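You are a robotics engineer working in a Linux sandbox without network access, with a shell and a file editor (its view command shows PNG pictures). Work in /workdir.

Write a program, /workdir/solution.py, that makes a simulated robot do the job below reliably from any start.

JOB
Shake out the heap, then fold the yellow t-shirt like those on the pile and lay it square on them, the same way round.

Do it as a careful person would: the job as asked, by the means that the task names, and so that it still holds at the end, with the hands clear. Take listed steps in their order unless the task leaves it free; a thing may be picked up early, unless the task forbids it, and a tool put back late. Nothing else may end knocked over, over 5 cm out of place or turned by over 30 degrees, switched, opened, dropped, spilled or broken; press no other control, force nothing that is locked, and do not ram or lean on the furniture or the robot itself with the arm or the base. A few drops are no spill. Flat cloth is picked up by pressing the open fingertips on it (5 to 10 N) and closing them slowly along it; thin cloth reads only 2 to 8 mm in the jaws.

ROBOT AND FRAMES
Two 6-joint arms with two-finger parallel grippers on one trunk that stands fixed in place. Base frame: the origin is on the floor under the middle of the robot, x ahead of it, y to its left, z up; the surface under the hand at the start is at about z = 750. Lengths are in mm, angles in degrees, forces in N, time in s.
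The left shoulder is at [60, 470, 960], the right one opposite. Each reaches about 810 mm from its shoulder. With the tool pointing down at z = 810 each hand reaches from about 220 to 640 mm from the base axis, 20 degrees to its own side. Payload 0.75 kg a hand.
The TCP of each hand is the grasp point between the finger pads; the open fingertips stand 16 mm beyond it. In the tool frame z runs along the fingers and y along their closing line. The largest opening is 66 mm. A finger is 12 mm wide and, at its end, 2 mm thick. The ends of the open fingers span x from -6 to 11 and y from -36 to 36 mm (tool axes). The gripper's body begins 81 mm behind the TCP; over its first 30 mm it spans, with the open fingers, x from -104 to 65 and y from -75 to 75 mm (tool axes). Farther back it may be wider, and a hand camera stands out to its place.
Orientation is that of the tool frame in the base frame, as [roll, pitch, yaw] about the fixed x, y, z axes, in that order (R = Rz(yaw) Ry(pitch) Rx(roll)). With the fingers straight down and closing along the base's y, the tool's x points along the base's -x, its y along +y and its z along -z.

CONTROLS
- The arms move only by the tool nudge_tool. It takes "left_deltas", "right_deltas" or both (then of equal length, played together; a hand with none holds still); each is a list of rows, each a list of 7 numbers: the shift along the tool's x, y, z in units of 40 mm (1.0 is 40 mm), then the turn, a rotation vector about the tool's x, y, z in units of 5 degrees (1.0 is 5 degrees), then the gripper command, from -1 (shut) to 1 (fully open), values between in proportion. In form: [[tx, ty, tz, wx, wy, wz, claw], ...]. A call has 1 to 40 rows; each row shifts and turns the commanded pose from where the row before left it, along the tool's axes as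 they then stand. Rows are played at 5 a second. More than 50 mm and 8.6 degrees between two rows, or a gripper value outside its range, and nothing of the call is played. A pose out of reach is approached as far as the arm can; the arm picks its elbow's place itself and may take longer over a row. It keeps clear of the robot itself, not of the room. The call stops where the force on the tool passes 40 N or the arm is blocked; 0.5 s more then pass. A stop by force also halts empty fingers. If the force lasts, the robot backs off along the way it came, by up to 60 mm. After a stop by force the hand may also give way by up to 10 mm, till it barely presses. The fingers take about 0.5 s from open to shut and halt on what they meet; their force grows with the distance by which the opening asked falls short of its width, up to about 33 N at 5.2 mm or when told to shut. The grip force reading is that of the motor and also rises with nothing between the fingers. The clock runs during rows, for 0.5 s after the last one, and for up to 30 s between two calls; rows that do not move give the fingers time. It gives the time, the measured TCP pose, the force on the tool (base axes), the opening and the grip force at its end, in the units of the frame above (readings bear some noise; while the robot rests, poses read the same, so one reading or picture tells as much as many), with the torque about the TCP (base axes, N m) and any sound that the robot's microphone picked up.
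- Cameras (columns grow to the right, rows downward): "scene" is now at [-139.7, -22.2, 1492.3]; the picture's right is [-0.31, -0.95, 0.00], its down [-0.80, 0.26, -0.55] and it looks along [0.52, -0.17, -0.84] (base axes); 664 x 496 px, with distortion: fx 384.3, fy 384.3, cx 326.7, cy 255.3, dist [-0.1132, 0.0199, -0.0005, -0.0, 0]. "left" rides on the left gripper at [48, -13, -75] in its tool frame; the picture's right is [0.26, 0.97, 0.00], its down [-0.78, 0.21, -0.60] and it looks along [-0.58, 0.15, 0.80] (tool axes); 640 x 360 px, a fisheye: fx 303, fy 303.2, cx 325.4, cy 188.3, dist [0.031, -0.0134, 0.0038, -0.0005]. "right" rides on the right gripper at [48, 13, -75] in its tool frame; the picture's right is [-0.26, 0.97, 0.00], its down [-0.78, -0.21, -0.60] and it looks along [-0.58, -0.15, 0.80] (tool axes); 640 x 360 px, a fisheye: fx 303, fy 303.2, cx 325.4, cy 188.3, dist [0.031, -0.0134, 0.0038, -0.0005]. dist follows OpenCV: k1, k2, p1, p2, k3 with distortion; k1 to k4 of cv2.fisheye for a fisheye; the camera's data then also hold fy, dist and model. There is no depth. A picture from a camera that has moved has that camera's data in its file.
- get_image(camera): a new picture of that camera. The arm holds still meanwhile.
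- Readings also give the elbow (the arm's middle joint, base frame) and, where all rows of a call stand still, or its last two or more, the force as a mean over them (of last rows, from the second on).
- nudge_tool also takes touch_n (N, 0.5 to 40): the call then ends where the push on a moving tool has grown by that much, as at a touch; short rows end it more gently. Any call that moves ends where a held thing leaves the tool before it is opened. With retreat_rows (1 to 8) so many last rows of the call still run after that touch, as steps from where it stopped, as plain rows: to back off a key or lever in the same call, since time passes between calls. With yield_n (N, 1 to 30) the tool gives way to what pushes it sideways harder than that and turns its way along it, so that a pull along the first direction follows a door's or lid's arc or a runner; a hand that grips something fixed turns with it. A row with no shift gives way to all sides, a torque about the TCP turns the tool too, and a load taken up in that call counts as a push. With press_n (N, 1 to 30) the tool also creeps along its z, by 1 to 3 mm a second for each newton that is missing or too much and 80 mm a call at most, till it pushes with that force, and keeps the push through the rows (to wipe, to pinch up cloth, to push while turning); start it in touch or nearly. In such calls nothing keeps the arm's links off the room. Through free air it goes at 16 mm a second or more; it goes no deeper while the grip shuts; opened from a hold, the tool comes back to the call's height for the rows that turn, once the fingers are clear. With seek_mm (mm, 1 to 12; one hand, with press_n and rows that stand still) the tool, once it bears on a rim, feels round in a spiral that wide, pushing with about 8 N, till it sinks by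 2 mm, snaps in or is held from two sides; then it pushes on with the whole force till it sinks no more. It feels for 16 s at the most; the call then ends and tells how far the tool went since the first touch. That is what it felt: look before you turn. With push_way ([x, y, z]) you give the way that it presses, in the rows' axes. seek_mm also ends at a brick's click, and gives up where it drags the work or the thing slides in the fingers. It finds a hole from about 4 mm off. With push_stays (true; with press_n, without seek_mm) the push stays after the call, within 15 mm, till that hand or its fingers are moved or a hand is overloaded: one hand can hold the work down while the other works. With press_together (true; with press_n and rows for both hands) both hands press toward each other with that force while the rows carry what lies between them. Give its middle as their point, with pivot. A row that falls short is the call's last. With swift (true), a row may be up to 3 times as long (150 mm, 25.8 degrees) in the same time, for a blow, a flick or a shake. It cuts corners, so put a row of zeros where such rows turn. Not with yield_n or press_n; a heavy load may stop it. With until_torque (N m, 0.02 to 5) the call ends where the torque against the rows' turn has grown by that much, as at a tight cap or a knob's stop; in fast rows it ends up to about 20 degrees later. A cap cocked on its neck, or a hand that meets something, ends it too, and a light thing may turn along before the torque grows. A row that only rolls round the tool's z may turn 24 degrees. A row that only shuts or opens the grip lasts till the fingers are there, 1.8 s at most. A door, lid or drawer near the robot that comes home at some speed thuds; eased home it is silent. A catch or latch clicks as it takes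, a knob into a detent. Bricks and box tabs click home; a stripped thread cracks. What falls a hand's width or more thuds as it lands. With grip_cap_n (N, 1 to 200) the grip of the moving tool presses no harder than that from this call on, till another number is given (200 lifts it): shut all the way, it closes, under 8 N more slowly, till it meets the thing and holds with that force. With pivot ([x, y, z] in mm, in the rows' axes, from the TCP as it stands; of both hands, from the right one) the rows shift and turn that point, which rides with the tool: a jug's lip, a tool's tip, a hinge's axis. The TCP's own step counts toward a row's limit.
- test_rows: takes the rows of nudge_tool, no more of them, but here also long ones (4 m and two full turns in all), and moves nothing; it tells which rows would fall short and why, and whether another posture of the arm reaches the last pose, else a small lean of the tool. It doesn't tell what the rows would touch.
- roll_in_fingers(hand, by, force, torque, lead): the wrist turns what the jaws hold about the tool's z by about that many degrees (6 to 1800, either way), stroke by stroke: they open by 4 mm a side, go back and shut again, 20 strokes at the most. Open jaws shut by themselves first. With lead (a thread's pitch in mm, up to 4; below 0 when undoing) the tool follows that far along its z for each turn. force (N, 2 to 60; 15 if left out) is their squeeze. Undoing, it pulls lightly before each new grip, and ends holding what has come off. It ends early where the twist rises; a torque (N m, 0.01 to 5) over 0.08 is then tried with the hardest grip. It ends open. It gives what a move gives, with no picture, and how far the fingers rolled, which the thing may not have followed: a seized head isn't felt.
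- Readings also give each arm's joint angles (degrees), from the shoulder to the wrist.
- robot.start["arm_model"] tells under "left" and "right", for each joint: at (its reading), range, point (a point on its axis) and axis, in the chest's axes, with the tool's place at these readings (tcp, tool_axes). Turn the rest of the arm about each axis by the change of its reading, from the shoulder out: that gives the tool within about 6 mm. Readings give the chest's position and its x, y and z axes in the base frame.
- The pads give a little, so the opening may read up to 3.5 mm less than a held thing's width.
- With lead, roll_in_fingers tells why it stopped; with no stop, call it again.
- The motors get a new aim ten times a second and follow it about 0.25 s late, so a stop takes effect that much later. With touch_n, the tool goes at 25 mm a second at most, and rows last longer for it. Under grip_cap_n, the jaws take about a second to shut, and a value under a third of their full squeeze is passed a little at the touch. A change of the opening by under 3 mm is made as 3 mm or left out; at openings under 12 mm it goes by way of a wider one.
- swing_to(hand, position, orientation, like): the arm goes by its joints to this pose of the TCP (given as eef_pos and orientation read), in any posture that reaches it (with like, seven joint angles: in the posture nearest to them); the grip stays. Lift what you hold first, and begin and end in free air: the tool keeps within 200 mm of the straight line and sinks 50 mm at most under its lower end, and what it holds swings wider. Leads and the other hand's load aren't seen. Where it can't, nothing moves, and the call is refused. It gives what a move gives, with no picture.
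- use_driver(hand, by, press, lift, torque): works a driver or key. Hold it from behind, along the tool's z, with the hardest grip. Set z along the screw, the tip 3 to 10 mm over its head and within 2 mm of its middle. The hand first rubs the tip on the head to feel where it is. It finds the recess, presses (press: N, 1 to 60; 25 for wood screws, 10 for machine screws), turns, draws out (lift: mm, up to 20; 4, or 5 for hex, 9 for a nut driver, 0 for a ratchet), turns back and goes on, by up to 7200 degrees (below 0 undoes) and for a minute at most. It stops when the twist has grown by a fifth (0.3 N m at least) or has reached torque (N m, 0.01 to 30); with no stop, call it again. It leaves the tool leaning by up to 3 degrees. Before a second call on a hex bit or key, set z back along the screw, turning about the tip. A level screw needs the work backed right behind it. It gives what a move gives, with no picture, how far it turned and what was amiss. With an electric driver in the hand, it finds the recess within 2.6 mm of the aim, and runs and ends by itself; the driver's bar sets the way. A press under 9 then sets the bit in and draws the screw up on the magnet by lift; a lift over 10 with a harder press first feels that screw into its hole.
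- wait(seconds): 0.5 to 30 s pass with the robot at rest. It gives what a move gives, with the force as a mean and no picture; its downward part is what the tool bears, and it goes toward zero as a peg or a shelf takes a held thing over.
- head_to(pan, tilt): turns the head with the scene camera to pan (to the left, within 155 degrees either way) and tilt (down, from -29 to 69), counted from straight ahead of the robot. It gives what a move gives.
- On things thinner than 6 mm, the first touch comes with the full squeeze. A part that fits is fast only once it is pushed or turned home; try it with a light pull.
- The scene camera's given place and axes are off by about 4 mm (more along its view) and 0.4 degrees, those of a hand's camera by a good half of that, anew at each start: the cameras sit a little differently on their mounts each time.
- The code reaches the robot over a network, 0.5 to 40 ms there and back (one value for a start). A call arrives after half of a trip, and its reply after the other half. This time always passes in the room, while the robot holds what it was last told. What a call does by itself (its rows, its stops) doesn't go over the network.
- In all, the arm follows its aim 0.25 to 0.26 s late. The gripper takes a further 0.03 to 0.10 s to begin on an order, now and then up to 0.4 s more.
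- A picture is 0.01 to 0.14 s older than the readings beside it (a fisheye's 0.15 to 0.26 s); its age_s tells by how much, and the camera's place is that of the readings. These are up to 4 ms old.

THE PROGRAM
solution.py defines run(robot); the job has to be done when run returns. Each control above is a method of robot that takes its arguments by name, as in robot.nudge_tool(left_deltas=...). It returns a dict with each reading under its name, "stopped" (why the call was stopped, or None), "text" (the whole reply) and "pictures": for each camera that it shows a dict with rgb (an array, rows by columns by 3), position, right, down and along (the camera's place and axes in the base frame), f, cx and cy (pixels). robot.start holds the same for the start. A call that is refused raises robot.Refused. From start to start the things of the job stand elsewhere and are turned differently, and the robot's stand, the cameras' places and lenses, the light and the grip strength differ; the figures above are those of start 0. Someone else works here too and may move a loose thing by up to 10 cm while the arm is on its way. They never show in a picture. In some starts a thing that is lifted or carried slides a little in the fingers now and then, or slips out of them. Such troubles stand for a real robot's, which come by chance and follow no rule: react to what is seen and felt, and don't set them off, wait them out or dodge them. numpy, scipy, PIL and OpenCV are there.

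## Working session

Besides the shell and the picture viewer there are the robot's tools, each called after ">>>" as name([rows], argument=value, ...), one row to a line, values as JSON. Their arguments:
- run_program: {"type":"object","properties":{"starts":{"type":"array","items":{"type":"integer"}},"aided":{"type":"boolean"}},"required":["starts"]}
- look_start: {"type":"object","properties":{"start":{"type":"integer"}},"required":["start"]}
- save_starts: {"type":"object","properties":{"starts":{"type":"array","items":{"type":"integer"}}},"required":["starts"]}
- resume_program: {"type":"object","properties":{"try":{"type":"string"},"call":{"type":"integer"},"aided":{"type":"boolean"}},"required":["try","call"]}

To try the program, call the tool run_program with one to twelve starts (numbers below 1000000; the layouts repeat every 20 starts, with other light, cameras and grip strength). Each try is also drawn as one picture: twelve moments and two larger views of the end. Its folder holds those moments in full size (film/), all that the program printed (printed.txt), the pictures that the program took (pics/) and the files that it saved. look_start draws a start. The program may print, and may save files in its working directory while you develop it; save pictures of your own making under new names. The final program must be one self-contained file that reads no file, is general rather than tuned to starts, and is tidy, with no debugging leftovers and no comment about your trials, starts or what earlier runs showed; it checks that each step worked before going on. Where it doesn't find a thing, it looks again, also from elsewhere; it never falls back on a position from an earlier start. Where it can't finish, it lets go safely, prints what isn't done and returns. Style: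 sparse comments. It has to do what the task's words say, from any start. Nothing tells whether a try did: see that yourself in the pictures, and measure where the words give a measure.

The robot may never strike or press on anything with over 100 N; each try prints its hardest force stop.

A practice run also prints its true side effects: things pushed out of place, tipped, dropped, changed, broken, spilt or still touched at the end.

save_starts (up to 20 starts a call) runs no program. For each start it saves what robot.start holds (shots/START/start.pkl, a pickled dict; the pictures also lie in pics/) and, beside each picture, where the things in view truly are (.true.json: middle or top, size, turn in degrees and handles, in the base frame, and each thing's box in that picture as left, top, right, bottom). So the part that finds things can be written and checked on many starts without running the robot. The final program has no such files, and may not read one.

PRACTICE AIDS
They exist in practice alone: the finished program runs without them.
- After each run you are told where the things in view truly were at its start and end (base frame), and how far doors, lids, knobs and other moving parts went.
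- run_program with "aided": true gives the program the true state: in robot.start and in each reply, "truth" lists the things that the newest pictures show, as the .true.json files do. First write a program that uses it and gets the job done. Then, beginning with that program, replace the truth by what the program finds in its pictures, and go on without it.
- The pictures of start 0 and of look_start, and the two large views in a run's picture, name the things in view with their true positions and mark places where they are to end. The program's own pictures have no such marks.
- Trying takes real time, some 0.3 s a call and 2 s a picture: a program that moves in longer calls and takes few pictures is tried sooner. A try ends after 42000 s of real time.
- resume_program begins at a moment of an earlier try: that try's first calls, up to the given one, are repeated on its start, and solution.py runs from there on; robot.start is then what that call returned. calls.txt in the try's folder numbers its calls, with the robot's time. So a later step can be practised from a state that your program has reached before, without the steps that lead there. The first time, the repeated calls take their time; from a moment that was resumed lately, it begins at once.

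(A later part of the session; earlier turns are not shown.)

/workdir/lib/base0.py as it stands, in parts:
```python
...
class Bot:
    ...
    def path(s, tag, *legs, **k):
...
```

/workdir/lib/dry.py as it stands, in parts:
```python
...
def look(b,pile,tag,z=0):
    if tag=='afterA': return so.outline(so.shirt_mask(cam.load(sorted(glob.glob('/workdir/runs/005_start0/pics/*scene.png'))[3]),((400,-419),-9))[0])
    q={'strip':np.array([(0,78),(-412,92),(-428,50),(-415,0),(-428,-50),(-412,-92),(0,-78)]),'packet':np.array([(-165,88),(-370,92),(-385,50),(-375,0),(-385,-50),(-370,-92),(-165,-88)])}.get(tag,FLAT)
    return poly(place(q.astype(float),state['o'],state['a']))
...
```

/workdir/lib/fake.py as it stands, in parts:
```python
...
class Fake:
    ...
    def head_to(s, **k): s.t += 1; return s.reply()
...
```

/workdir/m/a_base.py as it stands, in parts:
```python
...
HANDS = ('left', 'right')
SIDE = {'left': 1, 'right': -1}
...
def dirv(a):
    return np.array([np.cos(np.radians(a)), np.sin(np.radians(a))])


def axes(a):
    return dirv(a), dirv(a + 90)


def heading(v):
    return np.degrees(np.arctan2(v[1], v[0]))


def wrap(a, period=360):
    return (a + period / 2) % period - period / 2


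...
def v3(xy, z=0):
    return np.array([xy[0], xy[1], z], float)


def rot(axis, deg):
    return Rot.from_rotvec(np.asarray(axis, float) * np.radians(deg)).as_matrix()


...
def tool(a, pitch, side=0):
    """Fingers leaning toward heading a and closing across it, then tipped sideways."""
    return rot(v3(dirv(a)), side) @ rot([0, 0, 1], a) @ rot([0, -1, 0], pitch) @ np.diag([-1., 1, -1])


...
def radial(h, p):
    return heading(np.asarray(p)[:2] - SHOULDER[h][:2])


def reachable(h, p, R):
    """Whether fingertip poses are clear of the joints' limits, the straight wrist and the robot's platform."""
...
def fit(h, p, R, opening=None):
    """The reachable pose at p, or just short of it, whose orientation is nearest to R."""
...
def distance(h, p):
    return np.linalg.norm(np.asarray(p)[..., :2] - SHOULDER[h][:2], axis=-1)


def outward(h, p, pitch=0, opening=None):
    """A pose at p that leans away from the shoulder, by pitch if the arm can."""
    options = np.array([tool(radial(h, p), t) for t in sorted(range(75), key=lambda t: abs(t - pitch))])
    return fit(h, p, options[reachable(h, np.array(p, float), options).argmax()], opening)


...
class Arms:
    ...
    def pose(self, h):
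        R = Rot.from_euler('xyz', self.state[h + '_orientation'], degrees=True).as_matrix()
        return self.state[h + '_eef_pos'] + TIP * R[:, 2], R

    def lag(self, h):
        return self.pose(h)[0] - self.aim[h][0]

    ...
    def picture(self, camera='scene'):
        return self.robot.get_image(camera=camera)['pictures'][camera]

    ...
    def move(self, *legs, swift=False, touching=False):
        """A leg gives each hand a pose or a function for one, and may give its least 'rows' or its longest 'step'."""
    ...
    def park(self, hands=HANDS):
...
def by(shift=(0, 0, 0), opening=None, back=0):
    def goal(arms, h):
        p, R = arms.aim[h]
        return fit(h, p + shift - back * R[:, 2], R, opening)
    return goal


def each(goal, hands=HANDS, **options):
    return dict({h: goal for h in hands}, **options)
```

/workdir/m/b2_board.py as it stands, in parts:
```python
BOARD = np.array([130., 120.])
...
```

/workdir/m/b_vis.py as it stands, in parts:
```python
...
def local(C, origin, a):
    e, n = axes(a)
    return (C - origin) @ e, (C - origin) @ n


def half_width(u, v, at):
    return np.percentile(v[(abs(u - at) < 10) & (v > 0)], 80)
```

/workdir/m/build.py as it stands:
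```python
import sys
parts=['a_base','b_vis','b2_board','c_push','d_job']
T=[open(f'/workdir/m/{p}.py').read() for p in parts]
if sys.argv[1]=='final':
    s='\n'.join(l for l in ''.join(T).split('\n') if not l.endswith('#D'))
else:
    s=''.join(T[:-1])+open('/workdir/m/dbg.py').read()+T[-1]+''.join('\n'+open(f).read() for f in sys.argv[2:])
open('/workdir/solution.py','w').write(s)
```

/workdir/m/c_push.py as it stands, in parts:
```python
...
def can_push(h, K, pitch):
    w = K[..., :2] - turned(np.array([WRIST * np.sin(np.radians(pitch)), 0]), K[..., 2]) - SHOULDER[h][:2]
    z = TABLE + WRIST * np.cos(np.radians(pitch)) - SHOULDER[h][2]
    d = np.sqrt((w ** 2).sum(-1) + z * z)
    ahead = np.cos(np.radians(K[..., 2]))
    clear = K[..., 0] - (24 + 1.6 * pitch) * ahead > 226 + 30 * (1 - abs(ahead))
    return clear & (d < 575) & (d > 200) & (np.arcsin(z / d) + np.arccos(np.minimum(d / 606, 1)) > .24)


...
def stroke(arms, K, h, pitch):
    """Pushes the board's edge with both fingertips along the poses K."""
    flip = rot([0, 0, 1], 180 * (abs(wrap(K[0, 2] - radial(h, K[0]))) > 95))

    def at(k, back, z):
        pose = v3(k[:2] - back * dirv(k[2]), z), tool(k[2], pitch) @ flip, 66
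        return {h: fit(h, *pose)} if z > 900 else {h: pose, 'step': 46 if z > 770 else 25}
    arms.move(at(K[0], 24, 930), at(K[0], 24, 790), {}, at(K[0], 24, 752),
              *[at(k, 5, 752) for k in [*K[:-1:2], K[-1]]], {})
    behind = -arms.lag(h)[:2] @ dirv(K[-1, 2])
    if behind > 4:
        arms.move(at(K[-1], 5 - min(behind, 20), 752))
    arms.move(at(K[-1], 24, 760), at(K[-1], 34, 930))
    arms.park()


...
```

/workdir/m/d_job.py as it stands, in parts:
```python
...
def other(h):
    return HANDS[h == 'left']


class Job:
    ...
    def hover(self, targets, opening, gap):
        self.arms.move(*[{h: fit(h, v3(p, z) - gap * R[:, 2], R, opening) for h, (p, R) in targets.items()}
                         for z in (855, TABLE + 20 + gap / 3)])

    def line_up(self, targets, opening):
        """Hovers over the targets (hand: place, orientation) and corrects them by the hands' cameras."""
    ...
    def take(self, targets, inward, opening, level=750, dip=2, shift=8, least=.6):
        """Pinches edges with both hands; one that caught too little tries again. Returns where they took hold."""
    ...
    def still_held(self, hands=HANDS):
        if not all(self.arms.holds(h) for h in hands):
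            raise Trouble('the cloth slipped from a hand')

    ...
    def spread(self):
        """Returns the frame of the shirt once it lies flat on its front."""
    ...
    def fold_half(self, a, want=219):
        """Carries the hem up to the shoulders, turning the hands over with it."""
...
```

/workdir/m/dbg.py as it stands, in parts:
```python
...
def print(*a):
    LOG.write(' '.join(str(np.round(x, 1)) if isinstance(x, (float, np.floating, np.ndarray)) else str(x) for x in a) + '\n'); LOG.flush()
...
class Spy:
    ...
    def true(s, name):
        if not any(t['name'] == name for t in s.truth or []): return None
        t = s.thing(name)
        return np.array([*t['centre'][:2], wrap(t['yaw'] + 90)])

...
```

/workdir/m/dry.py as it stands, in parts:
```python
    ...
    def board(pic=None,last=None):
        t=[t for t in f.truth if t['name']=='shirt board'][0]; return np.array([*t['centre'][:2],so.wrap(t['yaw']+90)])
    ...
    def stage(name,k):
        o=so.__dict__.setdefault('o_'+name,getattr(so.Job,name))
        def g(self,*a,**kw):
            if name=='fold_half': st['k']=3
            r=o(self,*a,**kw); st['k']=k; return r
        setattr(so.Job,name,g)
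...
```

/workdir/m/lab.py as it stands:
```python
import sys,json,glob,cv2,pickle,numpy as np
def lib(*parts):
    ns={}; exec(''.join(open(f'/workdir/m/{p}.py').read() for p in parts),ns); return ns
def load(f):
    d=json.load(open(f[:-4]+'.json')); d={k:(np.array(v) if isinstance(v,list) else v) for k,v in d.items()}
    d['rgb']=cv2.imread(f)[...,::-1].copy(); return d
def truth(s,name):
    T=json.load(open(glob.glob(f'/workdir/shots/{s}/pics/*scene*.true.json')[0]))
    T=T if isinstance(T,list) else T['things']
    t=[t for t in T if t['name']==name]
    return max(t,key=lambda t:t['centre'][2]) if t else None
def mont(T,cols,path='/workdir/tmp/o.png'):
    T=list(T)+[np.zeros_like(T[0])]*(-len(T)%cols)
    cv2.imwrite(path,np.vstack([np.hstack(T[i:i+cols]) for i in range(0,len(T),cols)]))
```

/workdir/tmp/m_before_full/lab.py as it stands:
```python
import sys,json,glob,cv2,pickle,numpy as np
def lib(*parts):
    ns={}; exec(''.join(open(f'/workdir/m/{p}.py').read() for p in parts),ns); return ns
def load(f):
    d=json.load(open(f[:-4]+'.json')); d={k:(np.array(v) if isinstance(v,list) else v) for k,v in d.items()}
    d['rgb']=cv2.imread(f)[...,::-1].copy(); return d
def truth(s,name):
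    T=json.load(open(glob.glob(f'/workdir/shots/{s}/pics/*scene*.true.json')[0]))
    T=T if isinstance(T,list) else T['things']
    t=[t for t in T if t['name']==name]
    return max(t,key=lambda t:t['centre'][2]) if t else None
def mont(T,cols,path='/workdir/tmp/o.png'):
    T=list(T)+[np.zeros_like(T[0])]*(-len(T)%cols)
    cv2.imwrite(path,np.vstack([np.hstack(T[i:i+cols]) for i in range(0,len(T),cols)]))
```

View /workdir/tmp/o1.png

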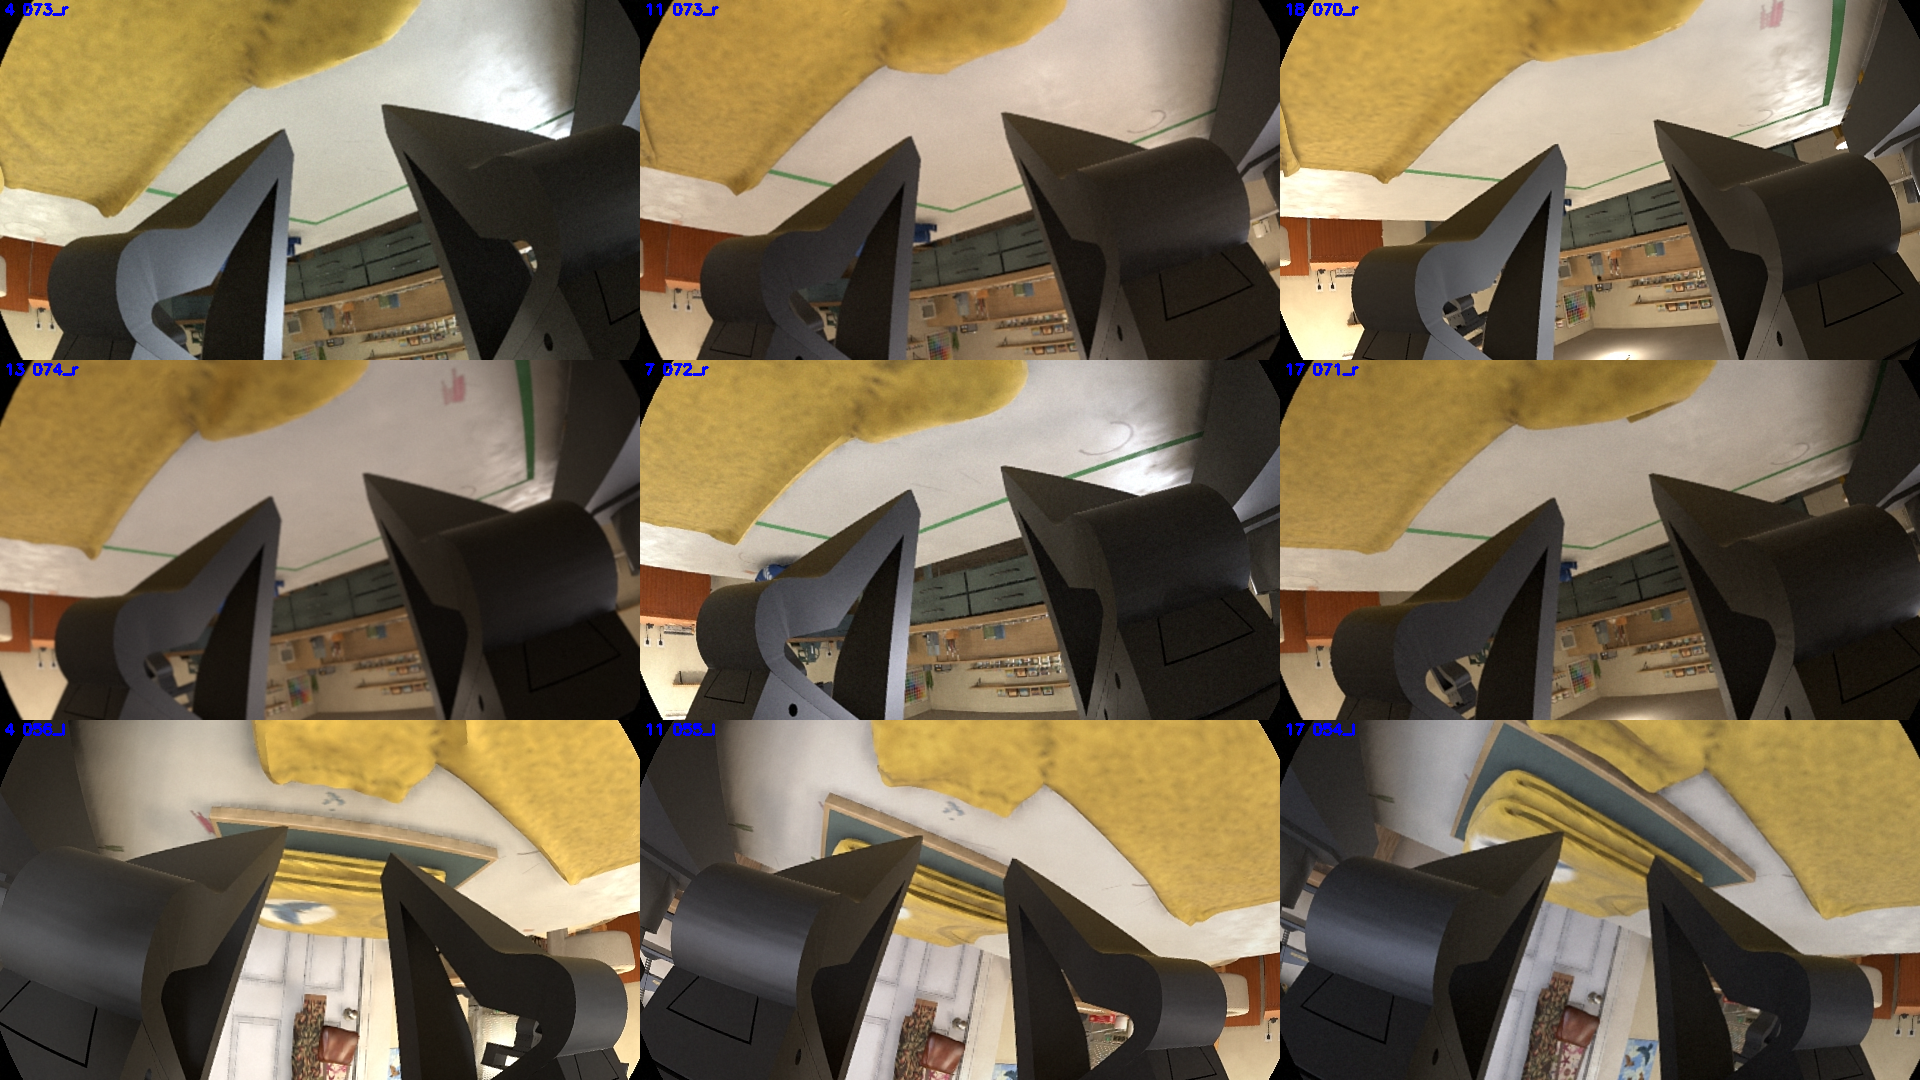

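View /workdir/tmp/o.png

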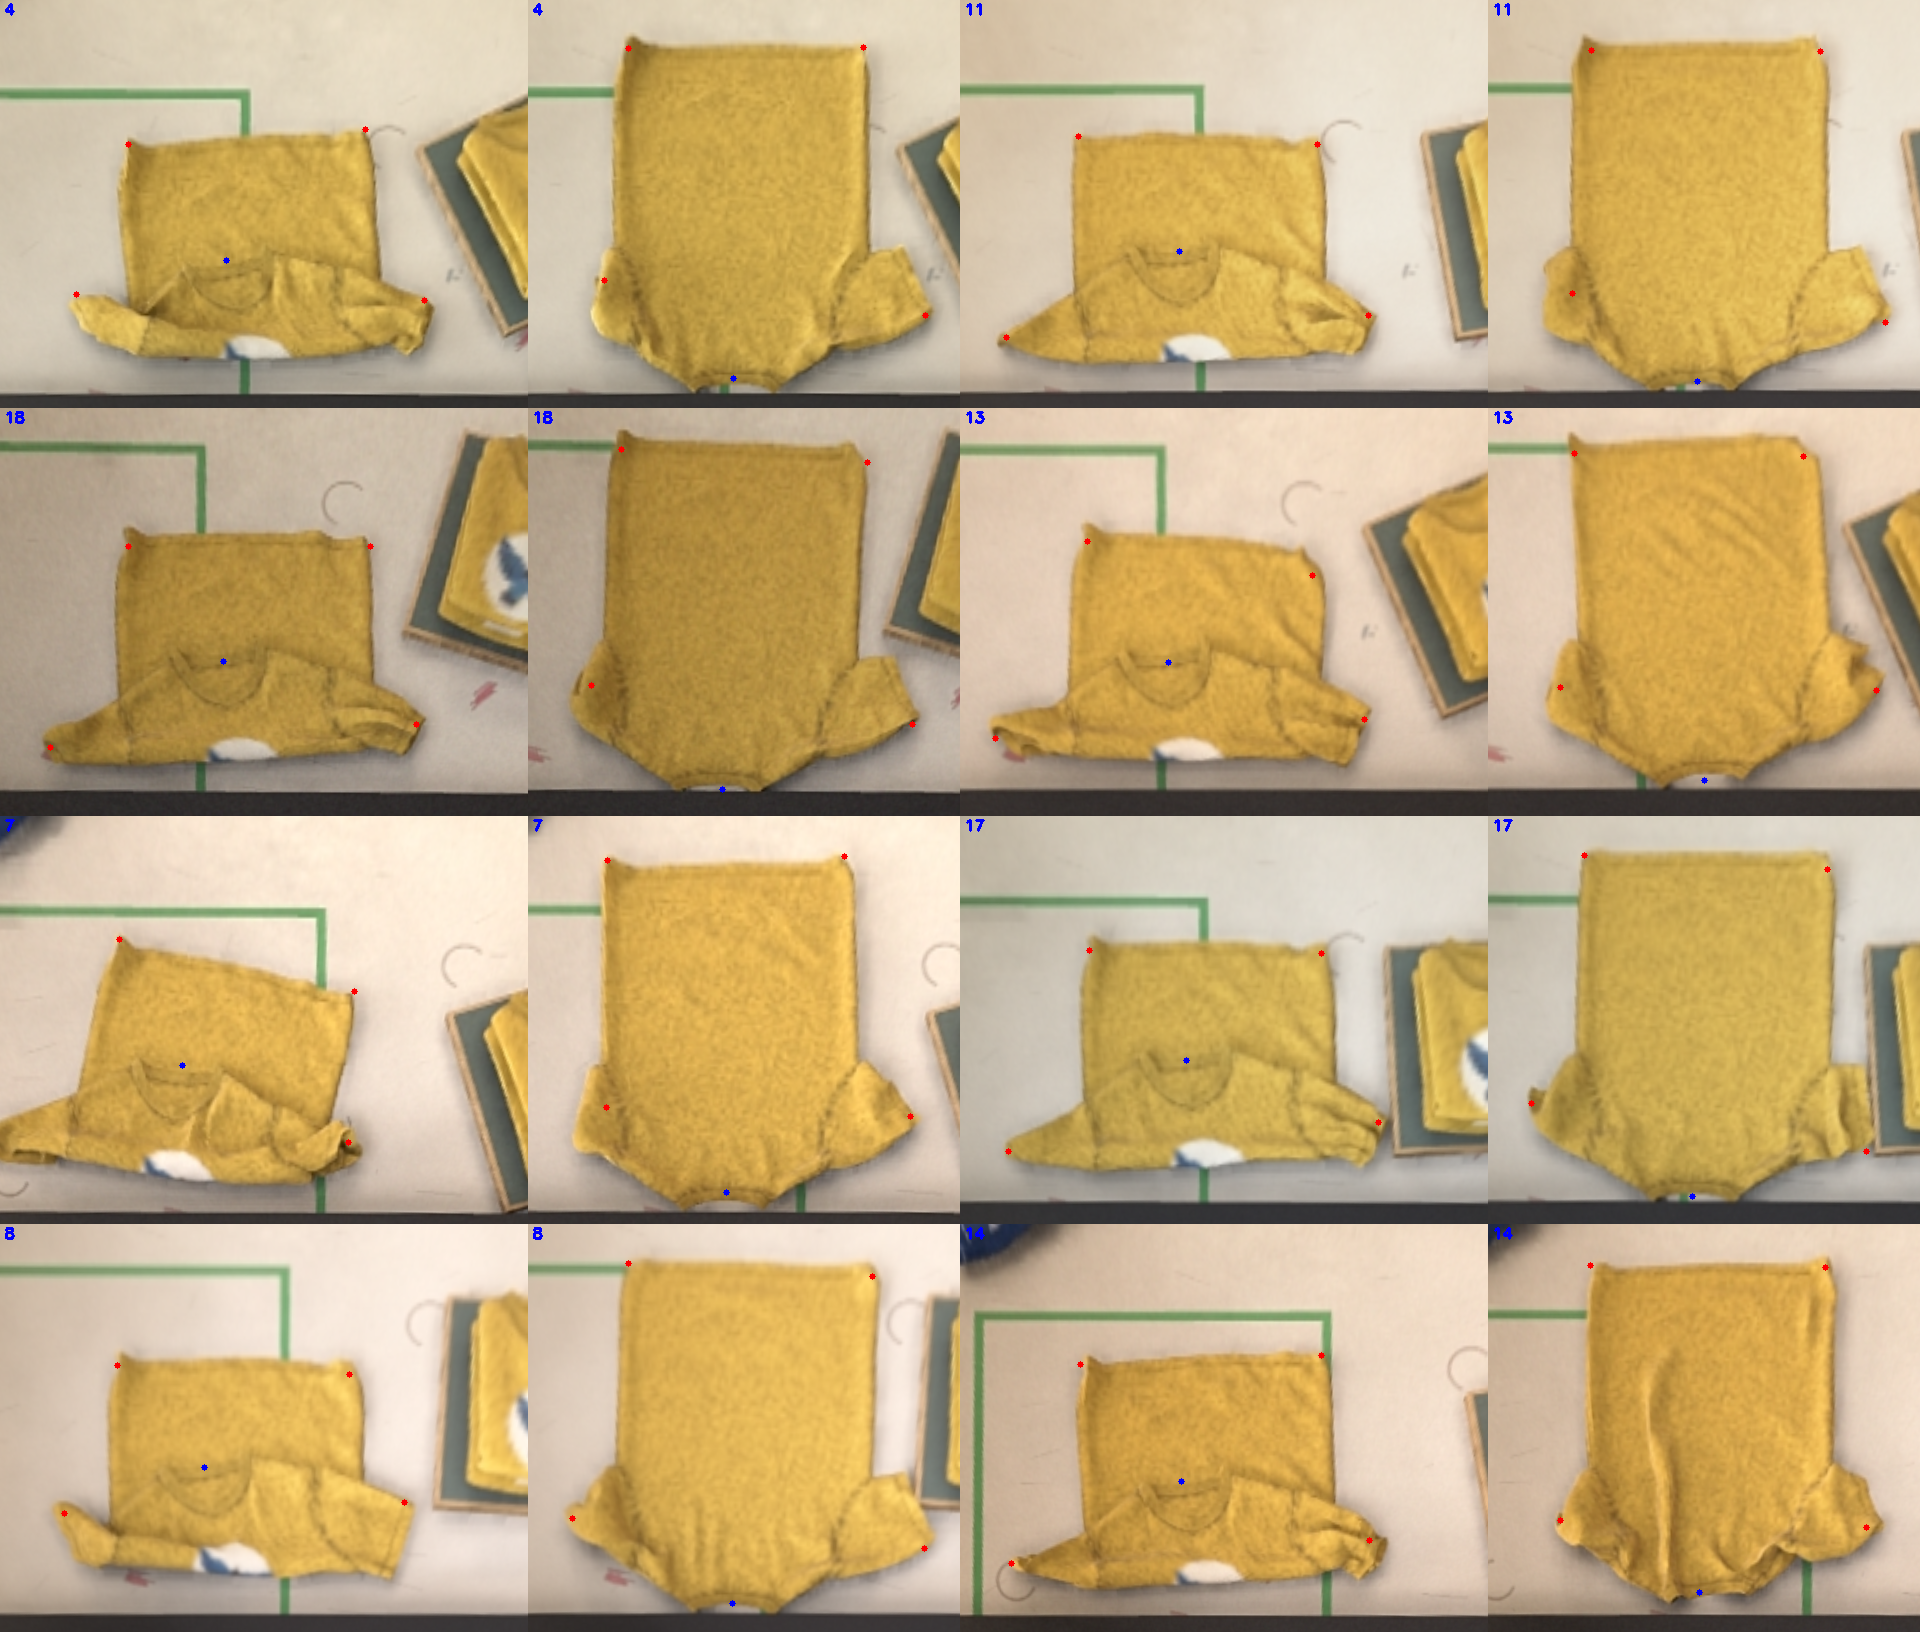

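```bash
cd /workdir; cat m/dry.py m/fake.py; python3 - <<'EOF'
import sys; sys.path.insert(0,'m')
from lab import *
for s in range(20):
    t=truth(s,'shirt board'); print(s,[round(x) for x in t['centre'][:2]],round(t['yaw']+90))
EOF
```

```text
import sys,os,importlib.util; sys.path[:0]=['/workdir','/workdir/m']
os.chdir('/workdir/tmp')
sp=importlib.util.spec_from_file_location('fk','/workdir/m/fake.py'); fk=importlib.util.module_from_spec(sp); sp.loader.exec_module(fk)
import solution as so, numpy as np, cv2, time
def place(q,o,a): return np.array(o)+q[:,:1]*so.dirv(a)+q[:,1:]*so.dirv(a+90)
def sym(L): return np.array(L+[(u,-v) for u,v in L[::-1]],float)
AFTER_A=sym([(0,157),(-170,157),(-190,230),(-270,230)])
FLAT=sym([(0,157),(-260,157),(-300,230),(-370,210),(-432,50)])
STRIP=sym([(0,69),(-412,92),(-428,50),(-415,1)])
PACK=sym([(-152,95),(-352,88),(-371,50),(-358,1)])
real=so.shirt_mask
for s in map(int,sys.argv[1:]):
    f=fk.Fake(s); st={'k':0}; rng=np.random.default_rng(s); A=rng.uniform(-4,4); O=so.HEM+rng.uniform(-10,10,2)+[6,0]
    def sm(pic,pile,z):
        if st['k']==0: return real(pic,st['b0'],z)
        q={1:place(AFTER_A,(520,80),rng.uniform(-1,1)-15),2:place(FLAT,O,A),3:place(STRIP,O,A),4:place(PACK,O,A)}[st['k']]
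        m=np.zeros((len(so.XS),len(so.YS)),np.uint8); cv2.fillPoly(m,[so.to_px(q).astype(np.int32)],1); return m
    so.shirt_mask=sm; so.hand_offset=lambda *a:np.zeros(6); so.find_tip=lambda pic,g,w,z:g
    def board(pic=None,last=None):
        t=[t for t in f.truth if t['name']=='shirt board'][0]; return np.array([*t['centre'][:2],so.wrap(t['yaw']+90)])
    so.find_board=board; st['b0']=board()
    def stroke(arms,K,h,p,o=so.__dict__.setdefault('o_stroke',so.stroke)):
        o(arms,K,h,p); b=board(); d=K[-1,2]-K[0,2]; c=K[-1,:2]+so.turned(b[:2]-K[0,:2],d)+rng.normal(0,7,2); d+=rng.normal(0,3)
        print('   stroke',st['k'],h,p,np.round(b),'->',np.round(c),round(b[2]+d),'left',round(so.stretch_of_left(np.r_[c,b[2]+d])))
        for t in f.truth[1:]: t['centre'][:2]=c; t['yaw']=b[2]+d-90
    so.stroke=stroke
    def stage(name,k):
        o=so.__dict__.setdefault('o_'+name,getattr(so.Job,name))
        def g(self,*a,**kw):
            if name=='fold_half': st['k']=3
            r=o(self,*a,**kw); st['k']=k; return r
        setattr(so.Job,name,g)
    for name,k in (('hang_by_ends',1),('shake_by_hem',2),('fold_half',4)): stage(name,k)
    so.Job.stretch=lambda self,m,z,p,slack,span:(self.arms.move(so.pair(m,230 if span>300 else 152,z,p)),230 if span>300 else 152)[1]; so.table_mask=lambda p:((so.GRID[...,1]>-620)&(so.GRID[...,0]<900)).astype(np.uint8); so.Arms.width=lambda s,h:max(s.state[h+'_gripper_width'],7)
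    t0=time.time(); so.run(f); print(s,'time',round(f.t),'cpu',round(time.time()-t0),[l.strip().split(', in ')[-1] for l in open('log.txt') if 'SHORT' in l or 'Not done' in l or 'again' in l or 'File' in l]); os.system('cp log.txt last.txt'); so.LOG.truncate(0); so.LOG.seek(0)
import pickle, json, sys, numpy as np
sys.path.insert(0,'/workdir/lib')
import ik, fake as f0
from scipy.spatial.transform import Rotation as Rot
class Fake(f0.Fake):
    def swing_to(s, hand, position, orientation, like=None):
        s.p[hand]=np.array(position); s.R[hand]=Rot.from_euler('xyz',orientation,degrees=True).as_matrix()
        s.q[hand]=ik.ik(hand,np.array(like)[ik.J],s.p[hand],s.R[hand])[0]; s.t+=2
        return s.reply()
    def reply(s):
        r=f0.Fake.reply(s)
        for h in s.q: r[h+'_contact_force']=[0,0,max(0,3*(757-(s.p[h]+16*s.R[h][:,2])[2]))]
        return r
    def nudge_tool(s, **k):
        r=f0.Fake.nudge_tool(s, **k)
        for h in s.q:
            if s.q[h][4]<8 or abs(s.q[h][3])>140: s.w(h+' wrist',1,np.round(s.q[h]).tolist())
        if s.warn:
            f=sys._getframe(1); t=[]
            while f: t.append(f'{f.f_code.co_name}:{f.f_lineno}'); f=f.f_back
            w={k:v for k,v in s.warn.items() if 'low' not in k or 'pinch' not in str(t)}; s.warn={}
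            if w: print('   ',[x for x in t if not x.startswith(('move','call','nudge'))][:3],w)
        return r
0 [400, -417] -9
1 [457, -375] 25
2 [427, -331] -31
3 [419, -434] 29
4 [455, -352] 25
5 [435, -306] -3
6 [497, -311] -27
7 [371, -382] 16
8 [467, -337] -3
9 [382, -352] -4
10 [624, -95] 79
11 [423, -391] 10
12 [418, -234] 27
13 [470, -339] 23
14 [382, -438] 10
15 [484, -300] 30
16 [493, -348] -14
17 [407, -327] 3
18 [503, -329] -17
19 [401, -466] -1
```

```bash
cd /workdir; python3 - <<'EOF'
import re
p='m/c_push.py'; s=open(p).read()
s=s.replace("""    clear = K[..., 0] - (24 + 1.6 * pitch) * ahead > 226 + 30 * (1 - abs(ahead))
    return clear & (d < 575) & (d > 200)""","""    clear = K[..., 0] - (24 + 2.6 * pitch) * ahead > 226 + 30 * (1 - abs(ahead))
    return clear & (d < 575) & (d > 208)""")
s=s.replace("""    arms.move(at(K[0], 24, 930), at(K[0], 24, 790), {}, at(K[0], 24, 752),
              *[at(k, 5, 752) for k in [*K[:-1:2], K[-1]]], {})
    behind = -arms.lag(h)[:2] @ dirv(K[-1, 2])
    if behind > 4:
        arms.move(at(K[-1], 5 - min(behind, 20), 752))
    arms.move(at(K[-1], 24, 760), at(K[-1], 34, 930))
""","""    z = 752
    arms.move(at(K[0], 24, 930), at(K[0], 24, 790), {}, at(K[0], 24, z - 6 * away), touching=True)
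    if away:  # fingertips that are pushed away from the shoulder jam if they touch the table
        z = arms.pose(h)[0][2] + 6
        arms.move(at(K[0], 24, z + 10), at(K[0], 24, z))
        z -= arms.lag(h)[2]
    arms.move(*[at(k, 5, z) for k in [*K[:-1:2], K[-1]]], {}, touching=True)
    behind = -arms.lag(h)[:2] @ dirv(K[-1, 2])
    if behind > 4:
        arms.move(at(K[-1], 5 - min(behind, 20), z), touching=True)
    arms.move({h: by(v3(-22 * dirv(K[-1, 2]), 8))}, {h: by(v3(-10 * dirv(K[-1, 2]), 170))})
""")
s=s.replace("""    flip = rot([0, 0, 1], 180 * (abs(wrap(K[0, 2] - radial(h, K[0]))) > 95))
""","""    off = abs(wrap(K[0, 2] - radial(h, K[0])))
    flip, away = rot([0, 0, 1], 180 * (off > 95)), off < 60
""")
open(p,'w').write(s)
EOF
grep -h -A1 "^goal" runs/029*/log.txt | grep -o "plan.*" | head -50 > /dev/null
cat > m/r_fold.py <<'EOF'


def collar(C, origin, a):
    u, v = local(C, origin, a)
    near = v[u < u.min() + 16]
    return origin + (u.min() + 8) * dirv(a) + (near.max() + near.min()) / 2 * dirv(a + 90)


class Job2(Job):
    def upright(self, h, a, p):
        pitches = np.array([tool(a, t) for t in range(41)])
        return pitches[reachable(h, v3(p, 770), pitches).argmax()]

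    def to_board(self, p):
        return (abs(np.array(local(p, self.board[:2], self.board[2]))) - BOARD).max()

    def carry(self, origin, a, grips, align=True):
        """grips: hand -> (side, u, grip, end, height, du, lean)"""
        arms, (e, n) = self.arms, axes(a)
        print('carry', {h: np.round(g[:6]).tolist() for h, g in grips.items()})
        start = {h: origin + g[1] * e + g[0] * g[2] * n for h, g in grips.items()}
        turn = {h: self.upright(h, a, origin + (g[1] + g[5]) * e + g[0] * g[3] * n) if g[0] == SIDE[h]
                else outward(h, v3(start[h], 742))[1] for h, g in grips.items()}
        targets = {h: (start[h], turn[h]) for h in grips}
        if align:
            targets = self.line_up(targets, 32)
        else:
            self.hover(targets, 32, 60)
        G = self.take(targets, {h: -g[0] * n for h, g in grips.items()}, 32)

        def at(h, f, rise, z):
            s, u, grip, end, height, du, lean = grips[h]
            p = v3(G[h] + f * (s * (end - grip) * n + du * e), z + rise * height)
            return fit(h, p, targets[h][1]) if lean is None else outward(h, p, lean)
        arms.move(*[dict({h: at(h, *point) for h in grips}, step=30)
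                    for point in ((.12, .6, 752), (.4, 1, 755), (.7, .95, 755), (1, 0, 768))])
        self.still_held(grips)
        arms.picture()
        arms.move(each(by(opening=22), grips),
                  {h: by(v3(-28 * g[0] * n, 5)) if g[0] == SIDE[h] and len({g[0] for g in grips.values()}) == 1 else by(v3(-15 * g[0] * n * (g[0] != SIDE[h]), 12)) for h, g in grips.items()},
                  each(by((0, 0, 80)), grips))
        arms.park()

    def measure(self, origin):
        C = self.look(8)
        a = heading(origin - collar(C, origin, self.a))
        u, v = local(C, origin, a)
        print('measure', a, self.a, [round(half_width(u, s * v, t)) for t in (-35, -120, -215, -310, -385) for s in (1, -1)])
        return a, u, v

    def hem_grip(self, s, u, v, c=69):
        g = half_width(u, s * v, -35) - 4
        return s, -30, g, 2 * c + 18 - (g - 16), min(.85 * (g - 16 - c), 62), 8, None

    def both(self, origin, var):
        for far in ('right', 'left'):
            s, near = SIDE[far], other(far)
            a, u, v = self.measure(origin); e, n = axes(a)
            g = min(half_width(u, s * v, -310) - 12, 214)
            while g > 150 and (distance(near, origin - 310 * e + s * g * n) > 728 or self.to_board(origin - 310 * e + s * g * n) < 14):
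                g -= 2
            if var == 'A': sleeve = s, -310, g, 2 * 92 - g + 30, .85 * (g - 92), 0, 38
            if var == 'B': sleeve = s, -310, g, 2 * 92 - g + 45, .9 * (g - 92), 0, 22
            if var == 'F': g = min(g, 190); sleeve = s, -310, g, g - 145, 62, 0, 22
            if var == 'E':
                tip = (s * v)[(u < -250) & (u > -380)].max()
                g = half_width(u, s * v, -235) - 10; sleeve = s, -235, g, 2 * 88 - g + 10, .85 * (g - 88), 0, 30
            self.carry(origin, a, {far: self.hem_grip(s, u, v), near: sleeve})
            if var == 'E':
                _, u, v = self.measure(origin)
                on = (u < -250) & (u > -385); k = np.argmax(np.where(on, s * v, 0))
                if s * v[k] > 98:
                    g = s * v[k] - 8
                    self.carry(origin, a, {far: (s, u[k], g, 2 * 92 - tip + 40, .8 * (tip - 110), 0, None)})

    def singly(self, origin, var):
        def sleeve(h):
            s = SIDE[h]
            a, u, v = self.measure(origin); e, n = axes(a)
            g = half_width(u, s * v, -315) - 8
            while g > 150 and self.to_board(origin - 315 * e + s * g * n) < 24:
                g -= 2
            self.carry(origin, a, {h: (s, -315, g, 2 * 90 + 18 - (g - 16), .85 * (g - 16 - 90), 0 if var == 'D' else 20, None)})
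        def hem(hands):
            a, u, v = self.measure(origin)
            self.carry(origin, a, {h: self.hem_grip(SIDE[h], u, v, 74 if len(hands) == 2 else 69) for h in hands})
        if var == 'D':
            sleeve('right'); sleeve('left'); hem(HANDS)
        else:
            sleeve('right'); hem(['right']); sleeve('left'); hem(['left'])


def run(robot):
    robot = Spy(robot)
    job = Job2(robot); t = robot.true('shirt board')
    V = {(400, -417): 'A', (457, -375): 'B', (419, -434): 'D', (455, -352): 'E', (435, -306): 'G', (371, -382): 'F',
         (382, -352): 'B', (423, -391): 'A', (470, -339): 'D', (382, -438): 'G', (484, -300): 'A', (401, -466): 'E'}
    var = V[min(V, key=lambda p: np.linalg.norm(t[:2] - p))]; print('variant', var)
    try:
        robot.head_to(pan=0, tilt=50); job.arms.park()
        origin, job.a = job.spread()
        (job.singly if var in 'DG' else job.both)(origin, var)
        a, _, _ = job.measure(origin)
        job.fold_half(a); job.measure2 = job.look(24)
    except (Trouble, robot.Refused) as trouble:
        print('Not done:', trouble); print(traceback.format_exc()); job.arms.picture()
EOF
python3 m/build.py dev; python3 m/dry.py 2 7 8 16 | grep -v platform
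python3 m/build.py dev m/r_fold.py
cat > tmp/dry2.py <<'EOF'
s=open('/workdir/m/dry.py').read()
s=s.replace("for name,k in (('hang_by_ends',1),('shake_by_hem',2),('fold_half',4)): stage(name,k)","for name,k in (('hang_by_ends',1),('shake_by_hem',2),('fold_half',4)): stage(name,k)")
exec(s)
EOF
python3 m/dry.py 0 1 3 4 5 7 | grep -v platform
```

```text
   stroke 0 right 14 [ 427. -331.  -31.] -> [ 375. -432.] 0 left 948
    ['fold_half:975', 'g:31', 'do:1022'] {'hands': (-41, 2)}
   stroke 4 right 14 [ 375. -432.   -0.] -> [ 381. -211.] 1 left 762
    ['turn_onto_pile:1009', 'do:1024', 'run:1032'] {'right jump': (36, (9, [332, -292, 847], [26, -2, 148, 80, 12, -146]))}
   stroke 4 right 0 [ 381. -211.    1.] -> [ 372. -295.] -22 left 887
   stroke 4 right 0 [ 372. -295.  -22.] -> [ 422. -337.] -29 left 966
2 time 144 cpu 3 []
    ['fold_half:976', 'g:31', 'do:1022'] {'hands': (-39, 1)}
   stroke 4 right 0 [ 371. -382.   16.] -> [ 423. -372.] 26 left 852
   stroke 4 right 14 [ 423. -372.   26.] -> [ 374. -279.] 22 left 757
   stroke 4 right 14 [ 374. -279.   22.] -> [ 396. -375.] 8 left 887
   stroke 4 right 14 [ 396. -375.    8.] -> [ 356. -385.] 12 left 864
7 time 140 cpu 2 []
    ['fold_half:975', 'g:31', 'do:1022'] {'hands': (-42, 2)}
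    ['fold_half:976', 'g:31', 'do:1022'] {'hands': (-42, 0)}
   stroke 4 right 14 [ 467. -337.   -3.] -> [ 462. -245.] 19 left 791
   stroke 4 right 14 [ 462. -245.   19.] -> [ 448. -233.] 21 left 767
   stroke 4 right 0 [ 448. -233.   21.] -> [ 465. -353.] 0 left 929
8 time 136 cpu 2 []
    ['fold_half:975', 'g:31', 'do:1022'] {'hands': (-38, 2)}
    ['fold_half:976', 'g:31', 'do:1022'] {'hands': (-38, 0)}
   stroke 4 right 0 [ 493. -348.  -14.] -> [ 399. -325.] -10 left 896
   stroke 4 right 14 [ 399. -325.  -10.] -> [ 391. -234.] 6 left 773
   stroke 4 right 14 [ 391. -234.    6.] -> [ 392. -328.] -7 left 885
   stroke 4 right 0 [ 392. -328.   -7.] -> [ 495. -359.] -12 left 985
16 time 140 cpu 3 []
    ['fold_half:975', 'g:31', 'run:1142'] {'hands': (-39, 2)}
    ['fold_half:976', 'g:31', 'run:1142'] {'hands': (-39, 1)}
0 time 84 cpu 1 []
    ['fold_half:975', 'g:31', 'run:1142'] {'hands': (-38, 2)}
    ['fold_half:976', 'g:31', 'run:1142'] {'hands': (-38, 1)}
1 time 84 cpu 1 []
    ['carry:1073', 'hem:1124', 'singly:1126'] {'hands': (-3, 7)}
    ['carry:1077', 'hem:1124', 'singly:1126'] {'hands': (-3, 1)}
    ['fold_half:976', 'g:31', 'run:1142'] {'hands': (-40, 0)}
3 time 93 cpu 1 []
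    ['carry:1077', 'both:1106', 'run:1140'] {'hands': (-40, 4)}
    ['fold_half:976', 'g:31', 'run:1142'] {'hands': (-40, 0)}
4 time 106 cpu 1 []
   stroke 0 right 14 [ 435. -306.   -3.] -> [ 438. -328.] 4 left 882
    ['fold_half:976', 'g:31', 'run:1142'] {'hands': (-39, 0)}
5 time 112 cpu 2 []
    ['fold_half:976', 'g:31', 'run:1142'] {'hands': (-39, 1)}
7 time 84 cpu 1 []
```

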